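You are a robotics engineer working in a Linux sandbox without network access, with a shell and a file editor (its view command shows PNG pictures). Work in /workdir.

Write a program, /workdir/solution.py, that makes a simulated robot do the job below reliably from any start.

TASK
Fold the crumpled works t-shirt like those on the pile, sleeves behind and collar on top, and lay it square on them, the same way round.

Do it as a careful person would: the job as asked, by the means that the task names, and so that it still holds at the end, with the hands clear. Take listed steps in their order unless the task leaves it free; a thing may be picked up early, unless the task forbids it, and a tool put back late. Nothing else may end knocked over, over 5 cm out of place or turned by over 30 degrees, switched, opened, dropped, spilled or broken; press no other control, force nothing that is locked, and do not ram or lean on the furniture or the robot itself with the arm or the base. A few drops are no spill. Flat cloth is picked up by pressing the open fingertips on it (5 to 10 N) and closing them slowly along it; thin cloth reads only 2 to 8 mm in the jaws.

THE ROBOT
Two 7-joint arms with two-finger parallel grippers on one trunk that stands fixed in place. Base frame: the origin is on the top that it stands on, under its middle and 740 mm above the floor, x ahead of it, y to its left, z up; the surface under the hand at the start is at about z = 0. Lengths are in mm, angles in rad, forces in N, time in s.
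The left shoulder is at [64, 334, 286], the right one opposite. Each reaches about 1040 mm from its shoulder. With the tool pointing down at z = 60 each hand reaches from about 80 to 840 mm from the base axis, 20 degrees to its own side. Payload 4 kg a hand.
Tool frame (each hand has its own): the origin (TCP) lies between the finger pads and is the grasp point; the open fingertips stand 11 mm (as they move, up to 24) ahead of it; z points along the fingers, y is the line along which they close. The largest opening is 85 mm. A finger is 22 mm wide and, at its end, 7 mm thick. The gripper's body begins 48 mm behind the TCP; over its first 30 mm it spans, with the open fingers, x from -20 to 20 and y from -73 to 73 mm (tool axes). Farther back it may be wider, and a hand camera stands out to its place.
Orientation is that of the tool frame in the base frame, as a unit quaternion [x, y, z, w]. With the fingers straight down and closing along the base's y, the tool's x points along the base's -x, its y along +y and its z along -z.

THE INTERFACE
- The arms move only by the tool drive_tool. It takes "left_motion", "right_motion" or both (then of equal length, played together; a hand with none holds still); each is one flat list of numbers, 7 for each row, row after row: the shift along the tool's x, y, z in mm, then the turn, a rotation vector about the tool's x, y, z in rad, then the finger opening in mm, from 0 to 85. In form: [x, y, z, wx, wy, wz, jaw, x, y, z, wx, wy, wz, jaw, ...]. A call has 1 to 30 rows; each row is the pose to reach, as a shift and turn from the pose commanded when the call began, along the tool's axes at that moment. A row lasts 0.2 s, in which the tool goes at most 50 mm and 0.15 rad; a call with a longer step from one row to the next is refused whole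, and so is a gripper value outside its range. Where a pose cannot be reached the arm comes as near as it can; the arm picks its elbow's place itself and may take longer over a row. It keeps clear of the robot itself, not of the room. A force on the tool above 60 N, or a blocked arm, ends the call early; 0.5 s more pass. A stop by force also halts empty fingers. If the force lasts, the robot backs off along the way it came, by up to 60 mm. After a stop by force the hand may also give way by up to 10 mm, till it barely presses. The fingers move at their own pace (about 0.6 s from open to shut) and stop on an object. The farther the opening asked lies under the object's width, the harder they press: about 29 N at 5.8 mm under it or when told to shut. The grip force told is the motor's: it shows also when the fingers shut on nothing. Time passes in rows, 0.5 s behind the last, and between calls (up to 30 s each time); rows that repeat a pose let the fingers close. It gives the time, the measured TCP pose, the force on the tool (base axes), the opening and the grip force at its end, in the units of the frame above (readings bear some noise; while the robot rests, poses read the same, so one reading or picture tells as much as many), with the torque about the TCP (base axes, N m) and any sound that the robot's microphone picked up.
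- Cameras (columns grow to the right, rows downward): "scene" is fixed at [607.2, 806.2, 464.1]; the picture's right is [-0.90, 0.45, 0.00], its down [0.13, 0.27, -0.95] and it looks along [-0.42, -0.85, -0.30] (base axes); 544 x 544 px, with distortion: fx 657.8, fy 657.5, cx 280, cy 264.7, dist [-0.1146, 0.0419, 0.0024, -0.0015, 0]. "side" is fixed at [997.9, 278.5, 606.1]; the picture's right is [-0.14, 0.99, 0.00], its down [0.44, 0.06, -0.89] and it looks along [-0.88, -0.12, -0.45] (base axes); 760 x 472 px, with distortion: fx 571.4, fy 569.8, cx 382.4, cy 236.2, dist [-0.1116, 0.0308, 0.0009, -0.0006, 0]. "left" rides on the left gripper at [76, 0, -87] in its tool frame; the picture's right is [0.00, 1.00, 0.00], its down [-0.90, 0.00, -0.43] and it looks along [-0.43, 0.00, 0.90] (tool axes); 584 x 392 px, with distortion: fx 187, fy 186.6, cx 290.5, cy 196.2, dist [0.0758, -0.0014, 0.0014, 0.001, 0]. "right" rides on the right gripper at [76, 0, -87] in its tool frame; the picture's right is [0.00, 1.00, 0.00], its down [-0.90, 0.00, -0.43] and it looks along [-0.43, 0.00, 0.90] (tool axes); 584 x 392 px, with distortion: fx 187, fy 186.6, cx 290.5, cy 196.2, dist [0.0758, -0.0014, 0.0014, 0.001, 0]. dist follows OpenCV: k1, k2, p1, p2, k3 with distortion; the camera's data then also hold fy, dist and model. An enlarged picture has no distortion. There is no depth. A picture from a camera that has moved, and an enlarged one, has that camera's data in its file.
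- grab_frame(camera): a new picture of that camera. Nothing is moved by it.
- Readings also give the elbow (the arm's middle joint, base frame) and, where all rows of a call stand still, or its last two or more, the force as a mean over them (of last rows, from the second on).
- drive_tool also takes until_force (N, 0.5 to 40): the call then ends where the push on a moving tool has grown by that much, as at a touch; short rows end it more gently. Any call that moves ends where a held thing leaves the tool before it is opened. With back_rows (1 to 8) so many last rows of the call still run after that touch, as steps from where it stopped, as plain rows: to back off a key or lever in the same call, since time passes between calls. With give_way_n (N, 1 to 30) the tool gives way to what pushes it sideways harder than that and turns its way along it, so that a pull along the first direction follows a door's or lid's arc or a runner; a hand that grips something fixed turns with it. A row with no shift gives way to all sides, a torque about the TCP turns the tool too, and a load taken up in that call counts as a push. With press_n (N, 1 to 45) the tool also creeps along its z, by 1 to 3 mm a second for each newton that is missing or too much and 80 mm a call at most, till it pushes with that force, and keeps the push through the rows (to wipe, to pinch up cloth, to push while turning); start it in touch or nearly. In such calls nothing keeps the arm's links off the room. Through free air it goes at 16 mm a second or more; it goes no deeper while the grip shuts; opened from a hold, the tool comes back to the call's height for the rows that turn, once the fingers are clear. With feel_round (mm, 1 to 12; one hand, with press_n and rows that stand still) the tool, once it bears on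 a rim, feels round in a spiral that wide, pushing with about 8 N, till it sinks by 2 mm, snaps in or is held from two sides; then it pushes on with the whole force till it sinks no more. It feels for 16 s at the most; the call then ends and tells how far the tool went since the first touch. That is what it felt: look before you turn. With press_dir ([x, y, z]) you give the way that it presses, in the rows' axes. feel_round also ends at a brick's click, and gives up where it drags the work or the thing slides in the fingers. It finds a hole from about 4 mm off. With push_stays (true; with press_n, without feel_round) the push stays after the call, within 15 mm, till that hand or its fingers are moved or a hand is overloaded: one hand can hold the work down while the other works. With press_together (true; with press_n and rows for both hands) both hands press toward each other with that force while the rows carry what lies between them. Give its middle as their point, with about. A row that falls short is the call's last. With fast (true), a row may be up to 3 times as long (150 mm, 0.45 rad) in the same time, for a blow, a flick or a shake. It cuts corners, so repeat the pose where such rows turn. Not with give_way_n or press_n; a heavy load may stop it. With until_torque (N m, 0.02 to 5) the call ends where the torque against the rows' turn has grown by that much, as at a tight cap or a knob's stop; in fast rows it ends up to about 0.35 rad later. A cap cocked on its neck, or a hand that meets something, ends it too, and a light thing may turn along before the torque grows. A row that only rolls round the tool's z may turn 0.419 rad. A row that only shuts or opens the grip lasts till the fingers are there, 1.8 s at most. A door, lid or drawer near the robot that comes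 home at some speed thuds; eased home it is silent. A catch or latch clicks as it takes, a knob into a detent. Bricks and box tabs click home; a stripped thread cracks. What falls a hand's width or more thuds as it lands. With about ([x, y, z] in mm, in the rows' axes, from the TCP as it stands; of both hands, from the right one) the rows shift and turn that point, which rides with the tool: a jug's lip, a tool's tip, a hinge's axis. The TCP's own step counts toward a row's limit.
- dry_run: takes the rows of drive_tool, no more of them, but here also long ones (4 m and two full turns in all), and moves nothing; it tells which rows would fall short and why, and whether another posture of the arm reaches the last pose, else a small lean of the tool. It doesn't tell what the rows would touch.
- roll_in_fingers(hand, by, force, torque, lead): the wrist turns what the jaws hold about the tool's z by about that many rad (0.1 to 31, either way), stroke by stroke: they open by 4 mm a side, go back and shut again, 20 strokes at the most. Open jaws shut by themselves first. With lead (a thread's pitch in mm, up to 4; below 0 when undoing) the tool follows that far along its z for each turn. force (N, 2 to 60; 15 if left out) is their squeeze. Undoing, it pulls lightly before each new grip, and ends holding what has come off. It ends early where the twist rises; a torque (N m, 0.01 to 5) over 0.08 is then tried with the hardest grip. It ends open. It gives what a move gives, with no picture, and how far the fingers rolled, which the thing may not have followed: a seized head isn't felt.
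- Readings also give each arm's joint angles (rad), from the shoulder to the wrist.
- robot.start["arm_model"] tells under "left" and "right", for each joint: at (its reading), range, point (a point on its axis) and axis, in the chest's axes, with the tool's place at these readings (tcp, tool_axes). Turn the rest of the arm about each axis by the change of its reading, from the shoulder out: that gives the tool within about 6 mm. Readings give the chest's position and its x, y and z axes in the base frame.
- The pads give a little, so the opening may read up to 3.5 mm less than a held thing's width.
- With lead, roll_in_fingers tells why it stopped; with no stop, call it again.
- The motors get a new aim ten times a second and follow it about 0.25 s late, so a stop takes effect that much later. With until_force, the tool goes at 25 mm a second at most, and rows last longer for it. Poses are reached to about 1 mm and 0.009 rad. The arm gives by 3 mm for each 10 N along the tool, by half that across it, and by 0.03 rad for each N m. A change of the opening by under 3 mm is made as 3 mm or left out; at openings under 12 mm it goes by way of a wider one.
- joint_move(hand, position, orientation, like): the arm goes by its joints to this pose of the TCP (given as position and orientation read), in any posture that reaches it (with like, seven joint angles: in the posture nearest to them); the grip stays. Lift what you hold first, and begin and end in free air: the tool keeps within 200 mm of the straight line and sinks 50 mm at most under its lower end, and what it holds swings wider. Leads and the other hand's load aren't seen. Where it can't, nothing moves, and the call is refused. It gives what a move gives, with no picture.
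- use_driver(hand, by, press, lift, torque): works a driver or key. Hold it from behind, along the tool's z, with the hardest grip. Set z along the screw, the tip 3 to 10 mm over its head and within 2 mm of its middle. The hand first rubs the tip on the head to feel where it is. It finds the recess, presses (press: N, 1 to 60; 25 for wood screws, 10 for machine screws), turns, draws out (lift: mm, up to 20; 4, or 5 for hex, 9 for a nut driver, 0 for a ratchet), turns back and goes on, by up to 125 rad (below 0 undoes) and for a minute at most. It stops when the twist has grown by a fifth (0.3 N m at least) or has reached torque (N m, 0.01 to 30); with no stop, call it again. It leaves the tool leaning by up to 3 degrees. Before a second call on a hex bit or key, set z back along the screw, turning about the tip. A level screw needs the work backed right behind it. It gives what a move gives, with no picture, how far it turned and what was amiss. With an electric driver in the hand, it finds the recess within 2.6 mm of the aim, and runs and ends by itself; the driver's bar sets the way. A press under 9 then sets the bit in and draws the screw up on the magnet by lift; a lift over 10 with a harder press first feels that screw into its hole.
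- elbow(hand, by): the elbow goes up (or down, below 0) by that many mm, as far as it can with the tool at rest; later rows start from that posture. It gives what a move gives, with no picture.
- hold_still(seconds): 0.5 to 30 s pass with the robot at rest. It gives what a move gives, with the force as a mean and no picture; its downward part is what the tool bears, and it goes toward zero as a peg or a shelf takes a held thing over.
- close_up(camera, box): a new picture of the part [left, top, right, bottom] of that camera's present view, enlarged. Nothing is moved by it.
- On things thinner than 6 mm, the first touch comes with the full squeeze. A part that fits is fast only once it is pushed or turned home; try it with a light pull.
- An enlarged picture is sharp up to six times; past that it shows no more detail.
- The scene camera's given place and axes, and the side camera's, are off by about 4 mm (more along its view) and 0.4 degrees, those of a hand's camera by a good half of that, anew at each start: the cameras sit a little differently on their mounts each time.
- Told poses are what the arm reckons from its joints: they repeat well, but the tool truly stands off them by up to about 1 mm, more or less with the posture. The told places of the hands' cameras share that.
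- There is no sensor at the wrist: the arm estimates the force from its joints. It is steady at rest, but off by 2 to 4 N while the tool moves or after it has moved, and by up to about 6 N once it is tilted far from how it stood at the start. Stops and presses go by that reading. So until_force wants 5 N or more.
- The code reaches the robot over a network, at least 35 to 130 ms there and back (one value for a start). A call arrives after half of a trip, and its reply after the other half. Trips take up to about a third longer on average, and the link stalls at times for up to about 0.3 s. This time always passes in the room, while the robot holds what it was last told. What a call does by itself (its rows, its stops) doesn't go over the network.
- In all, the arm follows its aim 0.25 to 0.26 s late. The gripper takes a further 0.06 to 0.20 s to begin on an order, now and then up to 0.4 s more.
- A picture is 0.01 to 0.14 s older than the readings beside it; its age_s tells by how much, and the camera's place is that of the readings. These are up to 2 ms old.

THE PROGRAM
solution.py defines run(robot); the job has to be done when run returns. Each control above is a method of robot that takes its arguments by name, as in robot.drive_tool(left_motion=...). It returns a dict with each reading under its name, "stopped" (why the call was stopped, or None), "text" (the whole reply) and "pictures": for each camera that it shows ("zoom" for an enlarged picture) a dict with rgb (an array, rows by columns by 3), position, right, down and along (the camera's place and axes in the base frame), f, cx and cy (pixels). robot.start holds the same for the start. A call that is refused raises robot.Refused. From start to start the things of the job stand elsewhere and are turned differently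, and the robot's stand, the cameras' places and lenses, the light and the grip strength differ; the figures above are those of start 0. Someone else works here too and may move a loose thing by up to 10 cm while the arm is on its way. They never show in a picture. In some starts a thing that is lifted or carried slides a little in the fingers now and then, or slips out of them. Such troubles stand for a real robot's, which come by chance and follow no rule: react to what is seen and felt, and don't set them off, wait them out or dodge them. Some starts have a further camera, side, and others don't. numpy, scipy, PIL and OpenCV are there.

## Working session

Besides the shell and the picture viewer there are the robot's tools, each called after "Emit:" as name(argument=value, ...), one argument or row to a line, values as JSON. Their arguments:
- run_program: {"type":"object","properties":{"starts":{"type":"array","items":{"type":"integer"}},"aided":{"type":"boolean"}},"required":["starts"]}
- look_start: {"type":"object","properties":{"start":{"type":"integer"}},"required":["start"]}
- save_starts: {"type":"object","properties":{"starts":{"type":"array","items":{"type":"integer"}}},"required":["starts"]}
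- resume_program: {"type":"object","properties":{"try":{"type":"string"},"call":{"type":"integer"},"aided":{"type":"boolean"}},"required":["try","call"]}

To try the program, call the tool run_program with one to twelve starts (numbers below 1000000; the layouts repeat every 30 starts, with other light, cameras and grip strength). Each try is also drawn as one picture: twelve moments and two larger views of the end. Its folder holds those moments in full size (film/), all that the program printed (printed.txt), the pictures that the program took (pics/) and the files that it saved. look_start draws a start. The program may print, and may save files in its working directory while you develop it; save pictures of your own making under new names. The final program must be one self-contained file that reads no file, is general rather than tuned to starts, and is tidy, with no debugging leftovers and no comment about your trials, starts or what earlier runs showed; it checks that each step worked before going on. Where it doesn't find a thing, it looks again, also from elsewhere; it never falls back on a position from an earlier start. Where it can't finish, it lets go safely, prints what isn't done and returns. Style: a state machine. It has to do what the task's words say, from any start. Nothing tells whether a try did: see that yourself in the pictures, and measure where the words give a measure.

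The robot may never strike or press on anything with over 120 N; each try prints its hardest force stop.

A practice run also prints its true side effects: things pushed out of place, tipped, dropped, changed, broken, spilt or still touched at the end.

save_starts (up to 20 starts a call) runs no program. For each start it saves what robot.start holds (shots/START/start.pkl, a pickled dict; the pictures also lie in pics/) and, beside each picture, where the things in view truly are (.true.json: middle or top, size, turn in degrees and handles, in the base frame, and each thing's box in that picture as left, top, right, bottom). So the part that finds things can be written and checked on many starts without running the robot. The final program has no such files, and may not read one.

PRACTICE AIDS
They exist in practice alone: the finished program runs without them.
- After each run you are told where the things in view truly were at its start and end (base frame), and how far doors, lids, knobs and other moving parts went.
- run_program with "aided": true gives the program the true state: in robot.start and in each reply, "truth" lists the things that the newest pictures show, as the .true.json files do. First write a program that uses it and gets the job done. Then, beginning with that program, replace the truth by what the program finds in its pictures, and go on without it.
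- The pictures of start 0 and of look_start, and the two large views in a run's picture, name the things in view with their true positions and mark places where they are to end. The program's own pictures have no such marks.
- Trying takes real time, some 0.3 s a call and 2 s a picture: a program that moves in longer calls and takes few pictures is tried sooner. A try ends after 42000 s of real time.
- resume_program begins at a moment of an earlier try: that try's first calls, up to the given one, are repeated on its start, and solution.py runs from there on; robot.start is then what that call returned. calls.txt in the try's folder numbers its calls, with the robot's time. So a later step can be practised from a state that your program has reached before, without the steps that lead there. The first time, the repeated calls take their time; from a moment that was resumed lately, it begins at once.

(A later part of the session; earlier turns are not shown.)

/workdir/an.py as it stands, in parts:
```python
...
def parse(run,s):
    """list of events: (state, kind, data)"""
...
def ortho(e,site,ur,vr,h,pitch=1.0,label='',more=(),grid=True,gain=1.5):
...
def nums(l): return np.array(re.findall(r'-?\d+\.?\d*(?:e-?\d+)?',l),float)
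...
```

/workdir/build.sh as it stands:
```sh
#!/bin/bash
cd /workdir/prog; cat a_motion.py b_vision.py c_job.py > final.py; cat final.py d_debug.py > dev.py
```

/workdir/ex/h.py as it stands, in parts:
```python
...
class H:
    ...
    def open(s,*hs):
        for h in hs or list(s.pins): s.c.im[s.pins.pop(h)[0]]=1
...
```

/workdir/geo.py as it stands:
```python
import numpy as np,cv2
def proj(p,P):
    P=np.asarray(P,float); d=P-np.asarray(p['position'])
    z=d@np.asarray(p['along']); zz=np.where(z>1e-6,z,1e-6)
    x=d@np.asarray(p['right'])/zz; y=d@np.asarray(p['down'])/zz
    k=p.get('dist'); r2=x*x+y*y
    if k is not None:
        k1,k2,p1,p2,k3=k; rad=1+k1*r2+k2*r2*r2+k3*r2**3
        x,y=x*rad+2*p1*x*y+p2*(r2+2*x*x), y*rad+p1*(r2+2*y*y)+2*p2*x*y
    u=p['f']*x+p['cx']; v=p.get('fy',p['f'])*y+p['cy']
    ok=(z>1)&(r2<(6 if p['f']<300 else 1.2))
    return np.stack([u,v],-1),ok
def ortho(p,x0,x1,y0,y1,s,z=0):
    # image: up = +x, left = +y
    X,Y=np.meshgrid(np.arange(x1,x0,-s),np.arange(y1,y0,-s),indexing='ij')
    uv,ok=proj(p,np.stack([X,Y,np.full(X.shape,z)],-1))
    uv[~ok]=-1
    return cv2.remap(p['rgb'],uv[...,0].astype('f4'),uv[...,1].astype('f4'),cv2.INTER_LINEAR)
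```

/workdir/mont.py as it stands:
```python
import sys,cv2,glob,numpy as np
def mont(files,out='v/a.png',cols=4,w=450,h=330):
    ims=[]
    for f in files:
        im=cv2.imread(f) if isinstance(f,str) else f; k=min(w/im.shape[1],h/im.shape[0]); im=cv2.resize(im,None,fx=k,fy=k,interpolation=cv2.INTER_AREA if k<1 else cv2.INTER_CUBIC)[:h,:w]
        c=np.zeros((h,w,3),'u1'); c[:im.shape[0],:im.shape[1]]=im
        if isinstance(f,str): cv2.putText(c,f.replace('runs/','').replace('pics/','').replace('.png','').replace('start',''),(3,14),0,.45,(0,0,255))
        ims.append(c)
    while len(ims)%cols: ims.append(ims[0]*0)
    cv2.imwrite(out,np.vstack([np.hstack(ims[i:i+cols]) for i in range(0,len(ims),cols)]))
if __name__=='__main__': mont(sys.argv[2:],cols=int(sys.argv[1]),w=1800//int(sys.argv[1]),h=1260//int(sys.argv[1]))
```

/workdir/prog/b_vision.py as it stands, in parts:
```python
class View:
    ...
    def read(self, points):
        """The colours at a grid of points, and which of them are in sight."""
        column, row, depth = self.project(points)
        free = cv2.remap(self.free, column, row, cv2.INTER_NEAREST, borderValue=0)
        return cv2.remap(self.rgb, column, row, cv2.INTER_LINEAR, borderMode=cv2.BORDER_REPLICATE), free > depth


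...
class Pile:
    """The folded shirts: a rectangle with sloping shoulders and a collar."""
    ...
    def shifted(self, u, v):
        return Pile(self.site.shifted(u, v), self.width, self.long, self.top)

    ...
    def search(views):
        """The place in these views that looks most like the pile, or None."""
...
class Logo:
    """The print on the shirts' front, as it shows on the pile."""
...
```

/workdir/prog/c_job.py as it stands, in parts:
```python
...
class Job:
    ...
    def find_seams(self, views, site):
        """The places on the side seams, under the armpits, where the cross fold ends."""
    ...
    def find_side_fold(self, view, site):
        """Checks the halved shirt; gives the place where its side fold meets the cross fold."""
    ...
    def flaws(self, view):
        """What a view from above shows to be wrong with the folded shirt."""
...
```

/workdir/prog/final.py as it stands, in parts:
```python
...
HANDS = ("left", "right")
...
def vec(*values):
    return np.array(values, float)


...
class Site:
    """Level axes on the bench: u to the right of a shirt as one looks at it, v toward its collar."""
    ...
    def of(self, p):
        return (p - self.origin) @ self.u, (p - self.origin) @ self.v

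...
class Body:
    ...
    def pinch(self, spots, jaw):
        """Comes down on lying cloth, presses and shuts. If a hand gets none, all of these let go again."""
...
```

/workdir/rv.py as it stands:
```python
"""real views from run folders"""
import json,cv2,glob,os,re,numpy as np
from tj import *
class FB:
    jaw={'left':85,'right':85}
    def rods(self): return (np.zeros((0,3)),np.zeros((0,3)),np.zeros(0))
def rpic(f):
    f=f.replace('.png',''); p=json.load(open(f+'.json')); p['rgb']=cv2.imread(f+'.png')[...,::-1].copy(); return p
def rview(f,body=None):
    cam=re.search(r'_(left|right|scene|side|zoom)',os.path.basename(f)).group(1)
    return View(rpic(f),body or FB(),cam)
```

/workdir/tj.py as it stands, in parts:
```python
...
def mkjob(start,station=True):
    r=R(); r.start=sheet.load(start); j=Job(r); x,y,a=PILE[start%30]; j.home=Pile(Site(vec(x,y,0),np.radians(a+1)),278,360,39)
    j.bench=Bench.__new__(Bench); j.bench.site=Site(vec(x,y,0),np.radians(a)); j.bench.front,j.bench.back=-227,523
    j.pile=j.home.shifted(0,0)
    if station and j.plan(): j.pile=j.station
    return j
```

```bash
cd /workdir; cat sim/mock.py
```

```text
import sys,os,time,pickle,copy,numpy as np,cv2
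H=os.path.dirname(os.path.abspath(__file__)); sys.path[:0]=[H,H+'/..',H+'/../src']
from scipy.spatial.transform import Rotation as Rot
from cloth import *
from base0 import Arm
from geo import proj
A=np.array; Z=A([0,0,1.])
PILE={0:(600,426,45),1:(671,497,45),2:(565,391,45),7:(530,356,45),9:(565,320,45),10:(127,-576,-90),14:(177,-626,-90),16:(426,-459,-45),20:(-356,530,135),23:(459,285,45),26:(494,249,45),29:(123,626,90)}
for k,l in {0:(3,17),1:(4,5,6,19,22),2:(21,),7:(8,11,12,13,15,18,24,27),14:(25,28)}.items():
    for i in l: PILE[i]=PILE[k]
def tipoff(j): return 24-13*(j/85)**2.2
def segd(a,b,c,d):
    e1,e2,q=b-a,d-c,a-c; aa,bb,cc,dd,ee=(e1*e1).sum(-1)+1e-9,(e1*e2).sum(-1),(e2*e2).sum(-1)+1e-9,(e1*q).sum(-1),(e2*q).sum(-1)
    u=np.clip((bb*ee-cc*dd)/(aa*cc-bb*bb+1e-6),0,1); w=np.clip((bb*u+ee)/cc,0,1); u=np.clip((bb*w-dd)/aa,0,1)
    return np.linalg.norm(q+u[...,None]*e1-w[...,None]*e2,axis=-1)
MAST=[(A([0,0,0.]),A([0,0,60.]),47),(A([-90,0,105.]),A([75,0,105.]),24),(A([-10,0,110.]),A([-185,0,740.]),17),(A([-185,0,740.]),A([-170,0,950.]),17)]
def tube(a,b,r,n=8):
    d=b-a+1e-3; L=np.linalg.norm(d); d/=L; u=np.cross(d,[.3,.5,.8]); u/=np.linalg.norm(u); w=np.cross(d,u); t=np.arange(n)*2*np.pi/n; ring=np.outer(np.cos(t),u)+np.outer(np.sin(t),w)
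    rs=[(-.9*r,0.),(-.6*r,.75*r)]+[(x,r) for x in np.linspace(0,L,int(L/40)+2)]+[(L+.6*r,.75*r),(L+.9*r,0.)]
    V=np.vstack([a+d*x+ring*q for x,q in rs]); i=np.arange(n); j=(i+1)%n
    return V,np.vstack([np.c_[i,j,j+n]+k*n for k in range(len(rs)-1)]+[np.c_[i,j+n,i+n]+k*n for k in range(len(rs)-1)])
def crossings(c):
    from scipy.spatial import cKDTree
    x=c.x[:,:3].astype(float); P=cKDTree(x[c.E].mean(1)).sparse_distance_matrix(cKDTree(x[c.T].mean(1)),40,output_type='ndarray'); E,T=c.E[P['i']],c.T[P['j']]
    ok=~(E[:,:,None]==T[:,None,:]).any((1,2)); E,T=E[ok],T[ok]; o=x[E[:,0]]; d=x[E[:,1]]-o; e1=x[T[:,1]]-x[T[:,0]]; e2=x[T[:,2]]-x[T[:,0]]; h=np.cross(d,e2); f=1/((e1*h).sum(1)+1e-12); w=o-x[T[:,0]]
    u=f*(w*h).sum(1); q=np.cross(w,e1); v=f*(d*q).sum(1); t=f*(e2*q).sum(1); return int(((u>0)&(v>0)&(u+v<1)&(t>0)&(t<1)).sum())
def heap(seed,kw):
    f=f'{H}/heap_{seed}_{int(sum(np.ravel(np.hstack([np.ravel(v) for v in kw.get("G",GEO).values()]))**2))}_{kw.get("sp",24)}.npy'
    if os.path.exists(f): return np.load(f)
    c=Cloth(**kw); rs=np.random.RandomState(seed); box=A([mkbox((0,0,-50),0,(3000,3000,50),.9)]); c.x[:,2]+=5
    i=c.corners[3]; c.x[:,:2]-=c.x[i,:2]; c.im[i]=0
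    for k in range(1050):
        c.v[i,:3]=[0,0,400] if k<250 else [0,0,0] if k<400 else [200*np.cos(k/20+seed),200*np.sin(k/20+seed),-250] if k<740 else np.clip((A([260,0,120 if k<820 else 4])+c.x[:,:3].mean(0)*[1,1,0]-c.x[i,:3])*5,-250,250)
        if k>950: c.im[i]=1
        if 250<k<400: c.v*=np.float32(.95)
        c.advance(box,None)
        if k%100==0: print(k,crossings(c),end='; ')
    x=c.x.copy(); x[:,:2]-=x[:,:2].mean(0); np.save(f,x); return x
class Refused(Exception): pass
class Mock:
    Refused=Refused
    def __init__(s,start,seed=0,out='/tmp/mock',aided=False,kw={}):
        import sheet; os.chdir(H+'/..'); d=sheet.load(start%30); s.out=out; os.makedirs(out,exist_ok=True); s.aided=aided; s.rs=np.random.RandomState(seed+start)
        s.arm={h:Arm(d['arm_model'][h],A(d['chest position'])) for h in('left','right')}; s.q={h:a.q0.copy() for h,a in s.arm.items()}; s.qa=copy.deepcopy(s.q)
        s.cmd={h:a.fk(a.q0)[:2] for h,a in s.arm.items()}; s.jaw={h:85. for h in s.arm}; s.jc=dict(s.jaw); s.held={h:None for h in s.arm}; s.F={h:np.zeros(3) for h in s.arm}
        x,y,a=PILE[start%30]; s.o=A([x,y,0.]); s.a=np.radians(a); s.U=A([np.cos(s.a),np.sin(s.a),0]); s.V=np.cross(Z,s.U); s.pile=s.o.copy(); s.pa=s.a+np.radians(1)
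        s.c=Cloth(**kw); t=[t for t in sheet.truth(start%30) if t['name']=='works t-shirt'][0]; x=heap(seed,kw)
        x[:,:3]=Rot.from_euler('z',np.angle(complex(*(A(t['own_corners'][3])-t['centre'])[:2])/complex(*x[s.c.corners[3],:2]))).apply(x[:,:3])+[*t['centre'][:2],0]; s.c.x[:]=x
        s.t=0.; s.cams={k:{a:b for a,b in p.items() if a!='rgb'} for k,p in d['pictures'].items()}; s.rays={}; s.warn={}; s.film=[]; s.n=0; s.prev=None; s.pen={h:0. for h in s.arm}; s.calm=100; s.armed={h:True for h in s.arm}
        s.slip=None
        s.start=s.reply(); s.start['arm_model']=d['arm_model']; s.start['pictures']={k:s.picture(k) for k in s.cams}; s.cpu=time.process_time(); os.chdir(out)
    def caps(s):
        out=list(MAST)
        for h,a in s.arm.items():
            p,R,P,_=a.fk(s.qa[h]); T=lambda *v:p+R@A(v,float); j=s.jaw[h]/2
            out+=[(P[0]*[1,1,0],P[1],46),(P[1],P[3],48),(P[3],P[5],42),(P[5],T(0,0,-95),42),(T(0,-j*.5-25,-62),T(0,j*.5+25,-62),19),(T(30,0,-105),T(76,0,-97),19),(T(-52,-30,-150),T(-52,30,-150),20),
                  (T(0,j+9,-45),T(0,j+5,tipoff(2*j)-8),8),(T(0,-j-9,-45),T(0,-j-5,tipoff(2*j)-8),8)]
        return [A(x,float) for x in zip(*out)]
    def support(s,p):
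        q=p-s.pile; U=A([np.cos(s.pa),np.sin(s.pa),0])
        if abs(q@U)<139 and abs(q@np.cross(Z,U))<179: return 37.
        q=p-s.o; return 0. if -1125<q@s.U<475 and -227<q@s.V<523 else -740.
    def note(s,k,v):
        if v<0 and (k not in s.warn or v<s.warn[k]-10): s.warn[k]=v; print(f'!! t={s.t:.1f} {k} {v:.0f}')
    def tick(s):
        c=s.c; s.t+=.01; pose={}
        for h,a in s.arm.items():
            s.qa[h]=s.qa[h]+(s.q[h]-s.qa[h])*.07; p,R=pose[h]=a.fk(s.qa[h])[:2]; j0=s.jaw[h]
            s.jaw[h]=j=j0+np.clip(max(s.jc[h],3.+min(len(s.held[h][0])*.3,8) if s.held[h] else 0)-j0,-1.4,1.4)
            if s.jc[h]<10 and j<j0 and s.held[h] is None and s.armed[h]:
                s.armed[h]=False; L=(c.x[:,:3]-p)@R; tip=tipoff(j)+7; ins=lambda L,w:(abs(L[:,0])<w)&(abs(L[:,1])<j/2+4)&(L[:,2]>-30)&(L[:,2]<tip)
                ids=set(np.nonzero(ins(L,14))[0])
                for w in([1/3]*3,[.5,.5,0],[0,.5,.5],[.5,0,.5]):
                    for t in c.T[ins(np.einsum('k,ikj->ij',A(w),L[c.T]),8)]:
                        if not ids&set(t): ids.add(t[np.argmin(abs(L[t,0])+.3*abs(L[t,1])+np.maximum(L[t,2]-tip,0))])
                ids=A([i for i in ids if c.im[i]>0],int)
                if len(ids): s.held[h]=(ids,L[ids],j); c.im[ids]=0
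            if s.jc[h]>=10: s.armed[h]=True
            if s.held[h] and s.jc[h]>=10 and j>s.held[h][2]*0+14 and j>j0: c.im[s.held[h][0]]=1; s.held[h]=None
            if s.held[h]:
                ids,L,js=s.held[h]; k=max(j/js,.3); L=L*[1,k,1]; L[:,2]-=(1-k)*np.maximum(min(js/2,25)-abs(L[:,1])/k,0)*.7*(L[:,2]>8)
                w=p+L@R.T; w[:,2]=np.maximum(w[:,2],np.minimum(c.x[ids,2],s.support(p)+1.3)); c.v[ids,:3]=(w-c.x[ids,:3])*100
            tips=[p+R@A([x,y*(j/2+3),tipoff(j)]) for x in(-11,11) for y in(-1,1)]; lo=min(tips,key=lambda t:t[2]); sup=s.support(lo)
            if sup>0 and lo[2]<28:
                U=A([np.cos(s.pa),np.sin(s.pa),0]); V=np.cross(Z,U); q=lo-s.pile; du,dv=139-abs(q@U),179-abs(q@V); s.pile-=U*np.sign(q@U)*du if du<dv else V*np.sign(q@V)*dv; sup=0
            s.pen[h]=max(0,sup+2-lo[2]); s.F[h]=s.F[h]*.8+.2*(Z*s.pen[h]*3.3+(c.force[s.held[h][0]].sum(0)*[4,4,1] if s.held[h] and hasattr(c,'force') else 0))
        a,b,r=s.caps(); vel=(a+b)*50-s.prev if s.prev is not None else 0*a; s.prev=(a+b)*50
        if round(s.t*100)%10==0:
            for k,h in((4,'left'),(13,'right')):
                i=np.arange(k+1,k+9); o=np.r_[0:4,(13 if k==4 else 4):(22 if k==4 else 13)]; D=segd(a[i,None],b[i,None],a[o],b[o])-r[i,None]-r[o]
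                s.note(h+' vs robot',D.min()); s.note(h+' vs own base',(segd(a[i[2:]],b[i[2:]],a[k],b[k])-r[i[2:]]-r[k]).min())
                pts=np.vstack([a[i]+(b[i]-a[i])*t for t in np.linspace(0,1,5)]); rr=np.tile(r[i],5); v=(pts-s.o)@s.V; u=(pts-s.o)@s.U
                s.note(h+' vs panel',np.where((u>-1160)&(u<510),np.maximum(abs(v-520)-25,pts[:,2]-460)-rr,9).min())
                s.note(h+' vs table',min(p[2]-q-s.support(p) for p,q in zip(pts,rr) if q>10)); s.note(h+' tip force',12-s.pen[h])
        near=(np.linalg.norm(vel,axis=1)>2)&((np.minimum(a,b)-r[:,None]-20<c.x[:,:3].max(0))&(np.maximum(a,b)+r[:,None]+20>c.x[:,:3].min(0))).all(1)
        moving=np.abs(c.v).max()>15 or (near.any() and (segd(c.x[::3,None,:3],c.x[::3,None,:3],a[near],b[near])-r[near]).min()<35)
        s.calm=0 if moving else s.calm+1
        if s.calm<30:
            box=A([mkbox(s.o-325*s.U+148*s.V-20*Z,s.a,(800,375,20),.4),mkbox(s.pile+10*Z,s.pa,(139,179,27),.6),mkbox(s.o-325*s.U+543*s.V+230*Z,s.a,(800,20,230),.3),mkbox((0,0,-790),0,(3000,3000,50),.5)])
            m=r>10; c.advance(box,(a[m],b[m],vel[m],r[m]))
        if s.t>=getattr(s,'f0',0)+len(s.film)*.5: s.film.append((c.x[:,:3].copy(),a,b,r,s.pile.copy(),s.t))
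    def wait(s,t):
        for _ in range(int(round(t*100))): s.tick()
    def enter(s): s.wait(min(30,time.process_time()-s.cpu)+.1)
    def leave(s,d): s.cpu=time.process_time(); return d
    def truth(s):
        x=s.c.x[:,:3].astype(float); return [dict(name='works t-shirt',centre=x.mean(0).round().tolist(),own_corners=x[s.c.corners].round().tolist(),neck=x[s.c.neck].round().tolist(),top_z=x[:,2].max(),lies_open=0),
            dict(name='folded works t-shirt',centre=[*s.pile[:2].round().tolist(),29.],yaw=round(np.degrees(s.pa)))]
    def reply(s,stopped=None,text=''):
        d={'stopped':stopped,'text':text,'time':round(s.t,1),'pictures':{},'chest position':[0,0,285.9]}
        for h,a in s.arm.items():
            p,R,P,_=a.fk(s.qa[h]); d.update({h+'_position':(p+Z*s.pen[h]).round(1).tolist(),h+'_orientation':Rot.from_matrix(R).as_quat().round(3).tolist(),h+'_ft_force':(s.F[h]+s.rs.normal(0,.7,3)).round(1).tolist(),h+'_width':round(s.jaw[h],1),h+'_grasp_force':0,h+'_joint angles':s.qa[h].round(3).tolist(),h+'_elbow':P[3].round().tolist()})
        if s.aided: d['truth']=s.truth()
        return d
    def solve(s,h,p,R,q,up=False):
        a=s.arm[h]; q,_=a.ik(p,R,q,up=up,n=40 if up else 12); t,Rr=a.fk(q)[:2]; return q,max(np.linalg.norm(t-p),Rot.from_matrix(R@Rr.T).magnitude()*100)
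    def drive_tool(s,left_motion=None,right_motion=None,until_force=None,press_n=None,fast=False,**kw):
        M={h:A(m,float).reshape(-1,7) for h,m in(('left',left_motion),('right',right_motion)) if m is not None}; k=3 if fast else 1
        if len({len(m) for m in M.values()})>1: raise Refused('unequal')
        for m in M.values():
            r=Rot.from_rotvec(np.vstack([np.zeros(3),m[:,3:6]]))
            if len(m)>30 or np.linalg.norm(np.diff(np.vstack([np.zeros(3),m[:,:3]]),axis=0),axis=1).max()>50*k or (r[:-1].inv()*r[1:]).magnitude().max()>.15*k or m[:,6].min()<0 or m[:,6].max()>85: raise Refused('step too long')
        s.enter(); base=dict(s.cmd); stop=None; text=''; F0={h:s.F[h].copy() for h in M}; creep={h:0. for h in M}
        for i in range(len(next(iter(M.values())))):
            q0=dict(s.q); q1={}; dur=.2; short=False
            for h,m in M.items():
                p0,R0=base[h]; p,R=p0+R0@m[i,:3],R0@Rot.from_rotvec(m[i,3:6]).as_matrix(); dist=np.linalg.norm(p+R[:,2]*creep[h]-s.cmd[h][0])
                if press_n: creep[h]+=np.clip((press_n-s.F[h][2])/3.3,-8,4)
                p=p+R[:,2]*creep[h]; q1[h],e=s.solve(h,p,R,s.q[h])
                if e>6: short=True; text=f'{h} falls short by {e:.0f} in row {i}'; print('!! t=%.1f'%s.t,text,q1[h].round(2)); p,R=s.arm[h].fk(q1[h])[:2]
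                if dist<.5 and abs(m[i,6]-s.jc[h])>3: dur=max(dur,.4+abs(m[i,6]-s.jaw[h])/140)
                s.cmd[h]=(p,R); s.jc[h]=m[i,6]; dur=max(dur,np.abs(q1[h]-q0[h]).max()/(1.2*k),dist/25 if until_force else 0)
            n=int(round(dur*100))
            for t in range(n):
                for h in M: s.q[h]=q0[h]+(q1[h]-q0[h])*(t+1)/n
                s.tick()
                if any(np.linalg.norm(s.F[h]-F0[h])>(until_force or 60) for h in M): stop='force'; break
            if stop:
                for h in M: s.q[h]=s.qa[h].copy(); s.cmd[h]=s.arm[h].fk(s.q[h])[:2]
            if stop or short: break
        s.wait(.5); return s.leave(s.reply(stop,text))
    def joint_move(s,hand,position,orientation,like=None):
        s.enter(); R=Rot.from_quat(orientation).as_matrix(); q,e=s.solve(hand,A(position,float),R,s.q[hand] if like is None else like,True)
        if e>4: s.cpu=time.process_time(); raise Refused('no way')
        q0=s.q[hand]; n=int(max(1,np.abs(q-q0).max()/.9)*100)
        for t in range(n): s.q[hand]=q0+(q-q0)*(t+1)/n; s.tick()
        s.cmd[hand]=(A(position,float),R); s.wait(.5); return s.leave(s.reply())
    def elbow(s,hand,by):
        s.enter(); p,R=s.cmd[hand]; a=s.arm[hand]
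        for k in range(8):
            q0=s.q[hand]; q1,_=a.ik(p,R,q0,up=True,n=16); q1,_=a.ik(p,R,q1,up=False,n=8)
            for t in range(20): s.q[hand]=q0+(q1-q0)*(t+1)/20; s.tick()
        s.wait(.5); return s.leave(s.reply())
    def report(s):
        out={}
        for h,x in s.held.items():
            if x is not None:
                uv=s.c.uv[x[0],:2]; g=[]
                for q in uv:
                    if all(np.linalg.norm(q-r)>90 for r in g): g.append(q)
                out[h]=[uv[np.linalg.norm(uv-r,axis=1)<=90].mean(0).round().astype(int).tolist() for r in g]
        return out
    def mark(s,name):
        s.marks=getattr(s,'marks',[])+[(name,s.t)]
        d={k:v for k,v in s.__dict__.items() if k not in('rays','film','start','job','prepare','saved')}; j=s.job
        d['J']=dict(home=j.home and (j.home.site.origin,j.home.site.angle),pile=j.pile and (j.pile.site.origin,j.pile.site.angle),station=j.station and (j.station.site.origin,j.station.site.angle),
            holding=list(j.body.holding),jaw=dict(j.body.jaw),bench=j.bench and (j.bench.front,j.bench.back),rest={k:v for k,v in j.__dict__.items() if isinstance(v,(str,int,float,np.number))},state=name)
        c=s.cpu; t=time.process_time(); pickle.dump(d,open(f'{s.out}/s{len(s.marks):02d}_{name}.pkl','wb')); s.cpu+=time.process_time()-t
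    def prepare(s,job,G):
        s.job=job
        for kv in os.environ.get('SET','').split(';'):
            if kv: exec(kv,G,dict(job=job,m=s))
        if os.environ.get('FROM'):
            d=s.saved; J=d.pop('J'); out=s.out; s.__dict__.update(d); s.out=out; s.film=[]; s.f0=s.t; s.warn={}
            for k in('home','pile','station'): setattr(job,k,G['Pile'](G['Site'](*J[k])))
            job.bench=G['Bench'].__new__(G['Bench']); job.bench.site=job.home.site; job.bench.front,job.bench.back=J['bench']; job.__dict__.update(J['rest'])
            job.body.holding=J['holding']; job.body.jaw=J['jaw']; job.body.reading=s.reply(); job.survey=getattr(job,J['state']); s.cpu=time.process_time()
    def hold_still(s,seconds): s.enter(); s.wait(seconds); return s.leave(s.reply())
    def camera(s,k):
        p=dict(s.cams[k])
        if k in s.arm:
            t,R=s.arm[k].fk(s.qa[k])[:2]; p.update(position=t+R@[76,0,-87],right=R[:,1],down=R@[-.9023,0,-.431],along=R@[-.431,0,.9023])
        return p
    def draw(s,p,W,Hh,state=None):
        key=(W,Hh,p['f'],p['cx'],p['cy'])
        if key not in s.rays:
            uv=np.stack(np.meshgrid(np.arange(W),np.arange(Hh)),-1).reshape(-1,1,2).astype('f4'); K=A([[p['f'],0,p['cx']],[0,p.get('fy',p['f']),p['cy']],[0,0,1]])
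            r=cv2.undistortPointsIter(uv,K,A(p.get('dist',np.zeros(5)),float),None,None,(3,40,1e-6)).reshape(Hh,W,2)
            if len(s.rays)>8: s.rays={}
            s.rays[key]=r
        r=s.rays[key]; D=(r[...,:1]*p['right']+r[...,1:]*p['down']+p['along']).astype('f4'); o=A(p['position']); im=np.zeros((Hh,W,3),'f4')+[200,200,195]; dep=np.full((Hh,W),1e5)
        def plane(n,d,test,col):
            t=(d-o@n)/(D@n+1e-9); P=o+D*t[...,None]-s.o; m=(t>0)&(t<dep)&test(P@s.U,P@s.V,P[...,2]); dep[m]=t[m]; im[m]=col
        plane(Z,-740,lambda u,v,z:abs(u)<6000,(88,125,108)); plane(Z,0,lambda u,v,z:(u>-1125)&(u<475)&(v>-227)&(v<523),(165,155,128))
        plane(s.V,s.o@s.V+523,lambda u,v,z:(u>-1125)&(u<475)&(z>0)&(z<460),(155,165,160)); plane(s.V,s.o@s.V+521,lambda u,v,z:(u>-560)&(u<-90)&(z>370)&(z<440),(45,75,150))
        x,a,b,rr,pile=state[:5] if state else (s.c.x[:,:3],*s.caps(),s.pile); c=s.c; Vs=[x]; Ts=[c.T]; col=[np.tile([58,85,145],(len(c.T),1))]; n=len(x)
        for i in range(len(a)):
            V,T=tube(a[i],b[i],rr[i]*(.85 if i>3 and (i-4)%9>2 else 1)); Vs.append(V); Ts.append(T+n); n+=len(V); col.append(np.tile((50,52,68) if i<4 else (205,205,205) if (i-4)%9<3 else (40,40,40),(len(T),1)))
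        U=A([np.cos(s.pa),np.sin(s.pa),0]); Vv=np.cross(Z,U); gu,gv=np.meshgrid(np.r_[-139,np.linspace(-139,139,21),139],np.r_[-1,np.linspace(-1,1,15),1]); top=np.where(abs(gu)>70,179-(abs(gu)-70)*.5,179-15*np.sqrt(np.maximum(0,1-(gu/70)**2)))
        gv=np.where(gv>0,gv*top,gv*179); gz=np.zeros(gu.shape); gz[1:-1,1:-1]=37; V=(pile+gu[...,None]*U+gv[...,None]*Vv+gz[...,None]*Z).reshape(-1,3); i=(np.arange(16)[:,None]*23+np.arange(22)).ravel()
        T=np.vstack([np.c_[i,i+1,i+24],np.c_[i,i+24,i+23]]); Vs.append(V); Ts.append(T+n); col.append(np.tile([58,85,145],(len(T),1)))
        V=np.vstack(Vs); T=np.vstack(Ts); col=np.vstack(col); uv,ok=proj(p,V); z=(V-o)@p['along']; zb,tid,bc=render(np.c_[uv,np.where(ok&(z>12),1/np.maximum(z,1),-1)],T,W,Hh)
        m=(tid>=0)&(zb*dep>1); t=tid[m]; N=np.cross(V[T[:,1]]-V[T[:,0]],V[T[:,2]]-V[T[:,0]]); N/=np.linalg.norm(N,axis=1)[:,None]+1e-9; face=((o-V[T[:,0]])*N).sum(1)>0; N[~face]*=-1
        cc=col[t].astype(float); w=bc[m]; tc=np.minimum(t,len(c.T)-1); q=(c.uv[c.T[tc],:2]*w[...,None]).sum(1); front=(t<len(c.T))&(c.panel[tc]==0)&face[t]
        isp=t>=len(T)-len(Ts[-1]); P=(V[T[t]]*w[...,None]).sum(1)-pile; q[isp]=np.c_[P@U,P@Vv-179][isp]
        lg=(abs(np.hypot(q[:,0]+62,q[:,1]+200)-28)<6)|((abs(q[:,0]-37)<60)&(abs(q[:,1]+188)<9)&(q[:,0]%10<6)); cc[lg&(front|isp)]=(200,205,220)
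        cc[(front|isp)&(abs(q[:,0]-30)<52)&(abs(q[:,1]+220)<5)]=(185,135,100)
        im[m]=cc*(.72+.38*N[t]@A([.25,.15,.95]))[:,None]
        return (cv2.GaussianBlur(im.astype('f4'),(0,0),.7)+s.rs.normal(0,2,im.shape)).clip(0,255).astype('u1')
    def picture(s,k,box=None):
        p=s.camera(k); W,Hh={'scene':(544,544),'side':(760,472)}.get(k,(584,392))
        if box is not None:
            l,t,r,b=box; g=min(W/(r-l),Hh/(b-t)); Hh-=1; p.update(f=p['f']*g,cx=W/2+(p['cx']-(l+r)/2)*g,cy=Hh/2+(p['cy']-(t+b)/2)*g)
            for x in('fy','dist','model'): p.pop(x)
        p['rgb']=s.draw(p,W,Hh); s.n+=1; cv2.imwrite(f'{s.out}/p{s.n:03d}_{k}.png',p['rgb'][...,::-1]); return p
    def grab_frame(s,camera):
        s.enter(); d={'stopped':None,'text':'','pictures':{camera:s.picture(camera)}}
        if s.aided: d['truth']=s.truth()
        return s.leave(d)
    def close_up(s,camera,box): s.enter(); return s.leave({'stopped':None,'text':'','pictures':{'zoom':s.picture(camera,box)}})
    def sheet(s,name,t0=0,t1=1e9,n=24,eye=(1500,-250,1150),at=(300,0,330),f=330,size=(300,300),cols=6):
        fr=[x for x in s.film if t0<=x[5]<=t1]; fr=[fr[int(round(i))] for i in np.linspace(0,len(fr)-1,n)]; al=A(at,float)-eye; al/=np.linalg.norm(al); r=np.cross(al,Z); r/=np.linalg.norm(r)
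        p=dict(position=A(eye,float),along=al,right=r,down=np.cross(al,r),f=f*size[0]/300,cx=size[0]/2,cy=size[1]/2)
        ims=[cv2.putText(s.draw(p,*size,x),f'{x[5]:.0f}',(3,14),0,.5,(255,0,0)) for x in fr]
        cv2.imwrite(name,np.vstack([np.hstack(ims[i:i+cols]) for i in range(0,n,cols)])[...,::-1])
if __name__=='__main__':
    import runpy,traceback,shutil
    prog=os.path.abspath(sys.argv[1]); st=int(sys.argv[2]); seed=int(sys.argv[3]); out=f'/tmp/mock/{st}_{seed}'+os.environ.get('TAG',''); saved=pickle.load(open(os.environ['FROM'],'rb')) if os.environ.get('FROM') else None; shutil.rmtree(out,ignore_errors=True)
    m=Mock(st,seed,out,aided='aided' in sys.argv); m.saved=saved; t0=time.time(); run=runpy.run_path(prog)['run']; m.cpu=time.process_time()
    try: run(m)
    except Exception: traceback.print_exc()
    m.wait(1.); print(f'end t={m.t:.0f} real={time.time()-t0:.0f}'); m.sheet(out+'/film.png'); m.rays={}; m.job=m.saved=None; pickle.dump(m.__dict__,open(out+'/m.pkl','wb'))
```

```bash
cd /workdir; cat an.py; ./build.sh; cat > ck1.py <<'EOF'
import sys; from an import *
for run,s in [('011',x) for x in (7,9,12,0,23)]+[('013',x) for x in (30,31,32,37,38,41,42,33,34,39,56)]:
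    ev=parse(run,s); txt=open(f'runs/{run}_start{s}/log.txt').read()
    def pile_at(state):
        m=re.search('== '+state+r'.*pile=Pile\(\[(.*?)\],(.*?),(\d+)x(\d+),(\d+)',txt); return Pile(Site(vec(*nums(m.group(1)),0),np.radians(float(m.group(2)))),*map(float,m.groups()[2:]))
    j=mkjob(s%30,False); p0=pile_at('pick_up'); e=[e for e in ev if e['state']=='survey' and e['cam'] in HANDS][-1]
    j.logo=Logo(rview(e['f']),p0); j.pile=pile_at('inspect'); j.side_hands=('right','left'); j.body.reading=dict(j.body.reading,time=0)
    line=f'{run} {s:2d} '
    es=[e for e in ev if e['state']=='fold_across' and e['cam'] in HANDS][-2:]; site=j.pile.site.shifted(0,-171)
    pl=[l for l in txt.split('\n') if l.startswith('  pinch({')]; M=nums(pl[-2])
    try: line+='seams '+str([np.round(site.of(q)).astype(int).tolist() for q in j.find_seams([rview(e['f']) for e in es],site)])
    except Mishap as m: line+=str(m)
    line+=' old '+str([np.round(site.of(q)).astype(int).tolist() for q in (M[:3],M[7:10])])
    e=[e for e in ev if e['state']=='fold_sides' and e['cam'] in HANDS][-1]; site=j.pile.site.shifted(-115,-190); N=nums(pl[-1])
    try: line+=' side '+str(np.round(j.find_side_fold(rview(e['f']),site)))
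    except Mishap as m: line+=' '+str(m)
    line+=' old '+str(np.round(site.of(N[:3]))-(0,22))
    e=[e for e in ev if e['state']=='inspect' and e['cam'] in HANDS][0]
    print(line,[f[9:] for f in j.flaws(rview(e['f']))])
EOF
python3 ck1.py
```

```text
"""analysis helpers for real runs"""
from rv import *
from mont import mont
import ast
def parse(run,s):
    """list of events: (state, kind, data)"""
    d=f'runs/{run}_start{s}'; L=open(d+'/log.txt').read().split('\n'); st=None; out=[]; t=0; n={}
    files=[f for f in sorted(glob.glob(d+'/pics/*.png')) if not os.path.basename(f).startswith('000')]; k=0
    for l in L:
        if l.startswith('== '): st=l.split()[1]; n[st]=n.get(st,0)+1
        m=re.search(r' t=([0-9.]+)',l)
        if m: t=float(m.group(1))
        m=re.match(r'\s+#(\d+) pic (\w+)(.*)',l)
        if m:
            f=files[k]; k+=1; tr=None
            nums=re.findall(r'-?\d+\.?\d*',m.group(3))
            if len(nums)>=17: v=np.array(nums,float); tr=dict(C=v[:12].reshape(4,3),neck=v[12:15],top=v[16],pile=v[17:20] if len(v)>=21 else None,yaw=v[20] if len(v)>=21 else None)
            out.append(dict(state=st,n=n[st],cam=m.group(2),f=f,t=t,tr=tr,call=int(m.group(1))))
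    return out
def pilesite(ev,upto):
    p=[e['tr'] for e in ev[:upto+1] if e['tr'] and e['tr']['pile'] is not None][-1]
    return Site(p['pile'],np.radians(p['yaw']))
def ortho(e,site,ur,vr,h,pitch=1.0,label='',more=(),grid=True,gain=1.5):
    ch=Map([rview(x['f']) for x in (e,*more)],site,ur,vr,pitch,h)
    im=np.clip(ch.rgb*gain,0,255).astype('u1')[::-1,:,::-1].copy(); P=lambda u,v:(int(round((u-ur[0])/pitch)),int(round((vr[1]-v)/pitch)))
    if grid:
        for u in range(-1000,1001,100):
            for v in range(-1000,1001,100): cv2.drawMarker(im,P(u,v),(0,0,255),0,5)
        for a in (-143,143):
            for b in (-186,186): cv2.drawMarker(im,P(a,b),(0,255,255),0,15)
    if e['tr']:
        for nm,p in zip(['H0','H1','S2','S3','N'],[*e['tr']['C'],e['tr']['neck']]): cv2.circle(im,P(*site.of(p)),3,(0,255,0),-1); cv2.putText(im,nm,P(*site.of(p)),0,.45,(0,255,0))
    cv2.putText(im,label,(5,18),0,.6,(0,0,255),2); return im
def blocks(run,s):
    txt=open(f'runs/{run}_start{s}/log.txt').read(); return [(b.split()[0],b.split('\n')) for b in txt.split('== ')[1:]]
def nums(l): return np.array(re.findall(r'-?\d+\.?\d*(?:e-?\d+)?',l),float)
def tips(l): return {h:np.array(ast.literal_eval(m.group(1)),float) for h in 'lr' for m in [re.search(r'\| '+h+r' (\[.*?\])',l)] if m}
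def truth_of(l):
    m=re.match(r'\s+#(\d+) pic (\w+)(.*)',l)
    if m and len(nums(m.group(3)))>=17: v=nums(m.group(3)); return np.vstack([v[:12].reshape(4,3),v[12:15]])
def tipviews(run,starts,state,gain=1.5,half=160):
    ims=[]
    for s in starts:
        ev=parse(run,s); L=open(f'runs/{run}_start{s}/log.txt').read().split('\n')
        for i,l in enumerate(L):
            if l.startswith('  outmost'):
                c=[int(m.group(1)) for x in L[:i] for m in [re.match(r'\s+#(\d+) pic',x)] if m][-1]; e=[e for e in ev if e['call']==c][0]
                if e['state']!=state or e['cam'] not in HANDS: continue
                v=nums(l.split('>,')[1]); way,tip,inw=v[:3],v[3:6],v[6:9]; site=Site(tip,bearing(way)-PI/2)
                im=ortho(e,site,(-half,half),(-half*1.4,half*.6),4.,1.0,f"{s}.{e['n']}",grid=False,gain=gain)
                P=lambda p:(int(site.of(p)[0]+half),int(half*.6-site.of(p)[1])); cv2.circle(im,P(tip),3,(0,0,255),-1); cv2.circle(im,P(tip+20*inw),8,(0,255,255),1); ims.append(im)
    return ims
011  7 seams [[-242, 305], [176, 273]] old [[-242, 285], [176, 285]] side [-126.  -22.] old [-123.  -22.] []
011  9 seams [[-224, 337], [182, 277]] old [[-218, 311], [190, 311]] side [-128.  -22.] old [-117.  -22.] []
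011 12 seams [[-228, 295], [186, 277]] old [[-224, 283], [184, 283]] side [-124.  -30.] old [-120.  -30.] []
011  0 seams [[-238, 319], [176, 289]] old [[-234, 277], [174, 277]] side [-110.  -20.] old [-111.  -20.] ['d shirt is creased']
011 23 seams [[-200, 291], [212, 305]] old [[-196, 269], [206, 269]] the cross fold lies at the wrong place old [-140.  -24.] ['d shirt is creased']
013 30 seams [[-236, 301], [178, 273]] old [[-234, 293], [180, 293]] side [-123.  -22.] old [-119.  -22.] []
013 31 seams [[-252, 303], [165, 317]] old [[-252, 309], [162, 309]] side [-136.  -18.] old [-132.  -18.] []
013 32 seams [[-244, 303], [176, 321]] old [[-246, 311], [174, 311]] side [-131.  -20.] old [-125.  -20.] []
013 37 seams [[-222, 253], [176, 273]] old [[-222, 273], [174, 273]] side [-148.  -16.] old [-142.  -16.] []
013 38 seams [[-220, 297], [166, 255]] old [[-218, 277], [168, 277]] side [-111.  -32.] old [-109.  -34.] []
013 41 seams [[-232, 309], [176, 265]] old [[-230, 293], [180, 293]] side [-134.  -28.] old [-119.  -26.] []
013 42 seams [[-216, 289], [182, 255]] old [[-214, 283], [184, 283]] side [-133.  -22.] old [-126.  -22.] []
013 33 seams [[-236, 309], [176, 279]] old [[-236, 267], [172, 267]] the cross fold lies at the wrong place old [-110.  -24.] [' lies askew on the pile', 'd shirt is creased']
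013 34 seams [[-273, 303], [153, 361]] old [[-272, 305], [154, 305]] side [-146.  -18.] old [-139.  -18.] ['d shirt is creased']
013 39 seams [[-216, 361], [178, 277]] old [[-218, 311], [184, 311]] side [-124.  -20.] old [-111.  -20.] ['d shirt is creased']
013 56 seams [[-224, 295], [178, 257]] old [[-222, 263], [176, 263]] side [-132.  -16.] old [-126.  -16.] ['d shirt is creased']
```

```bash
cd /workdir; cat > ck2.py <<'EOF'
import sys; from an import *
ims=[]
for run,s in [('011',x) for x in (9,0,23)]+[('013',x) for x in (30,38,41,33,34,39)]:
    ev=parse(run,s); txt=open(f'runs/{run}_start{s}/log.txt').read()
    def pile_at(state):
        m=re.search('== '+state+r'.*pile=Pile\(\[(.*?)\],(.*?),(\d+)x(\d+),(\d+)',txt); return Pile(Site(vec(*nums(m.group(1)),0),np.radians(float(m.group(2)))),*map(float,m.groups()[2:]))
    j=mkjob(s%30,False); j.pile=pile_at('inspect')
    es=[e for e in ev if e['state']=='fold_across' and e['cam'] in HANDS][-2:]; site=j.pile.site.shifted(0,-171)
    q=j.find_seams([rview(e['f']) for e in es],site)
    im=ortho(es[1],site,(-400,400),(-90,650),20.,1.4,f"{s}",more=[es[0]],grid=False)
    for p in q: u,v=site.of(p); cv2.circle(im,(int((u+400)/1.4),int((650-v)/1.4)),9,(0,255,255),1)
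    ims.append(im)
mont(ims,cols=3,w=571,h=528)
EOF
python3 ck2.py
```

```text
(no output)
```

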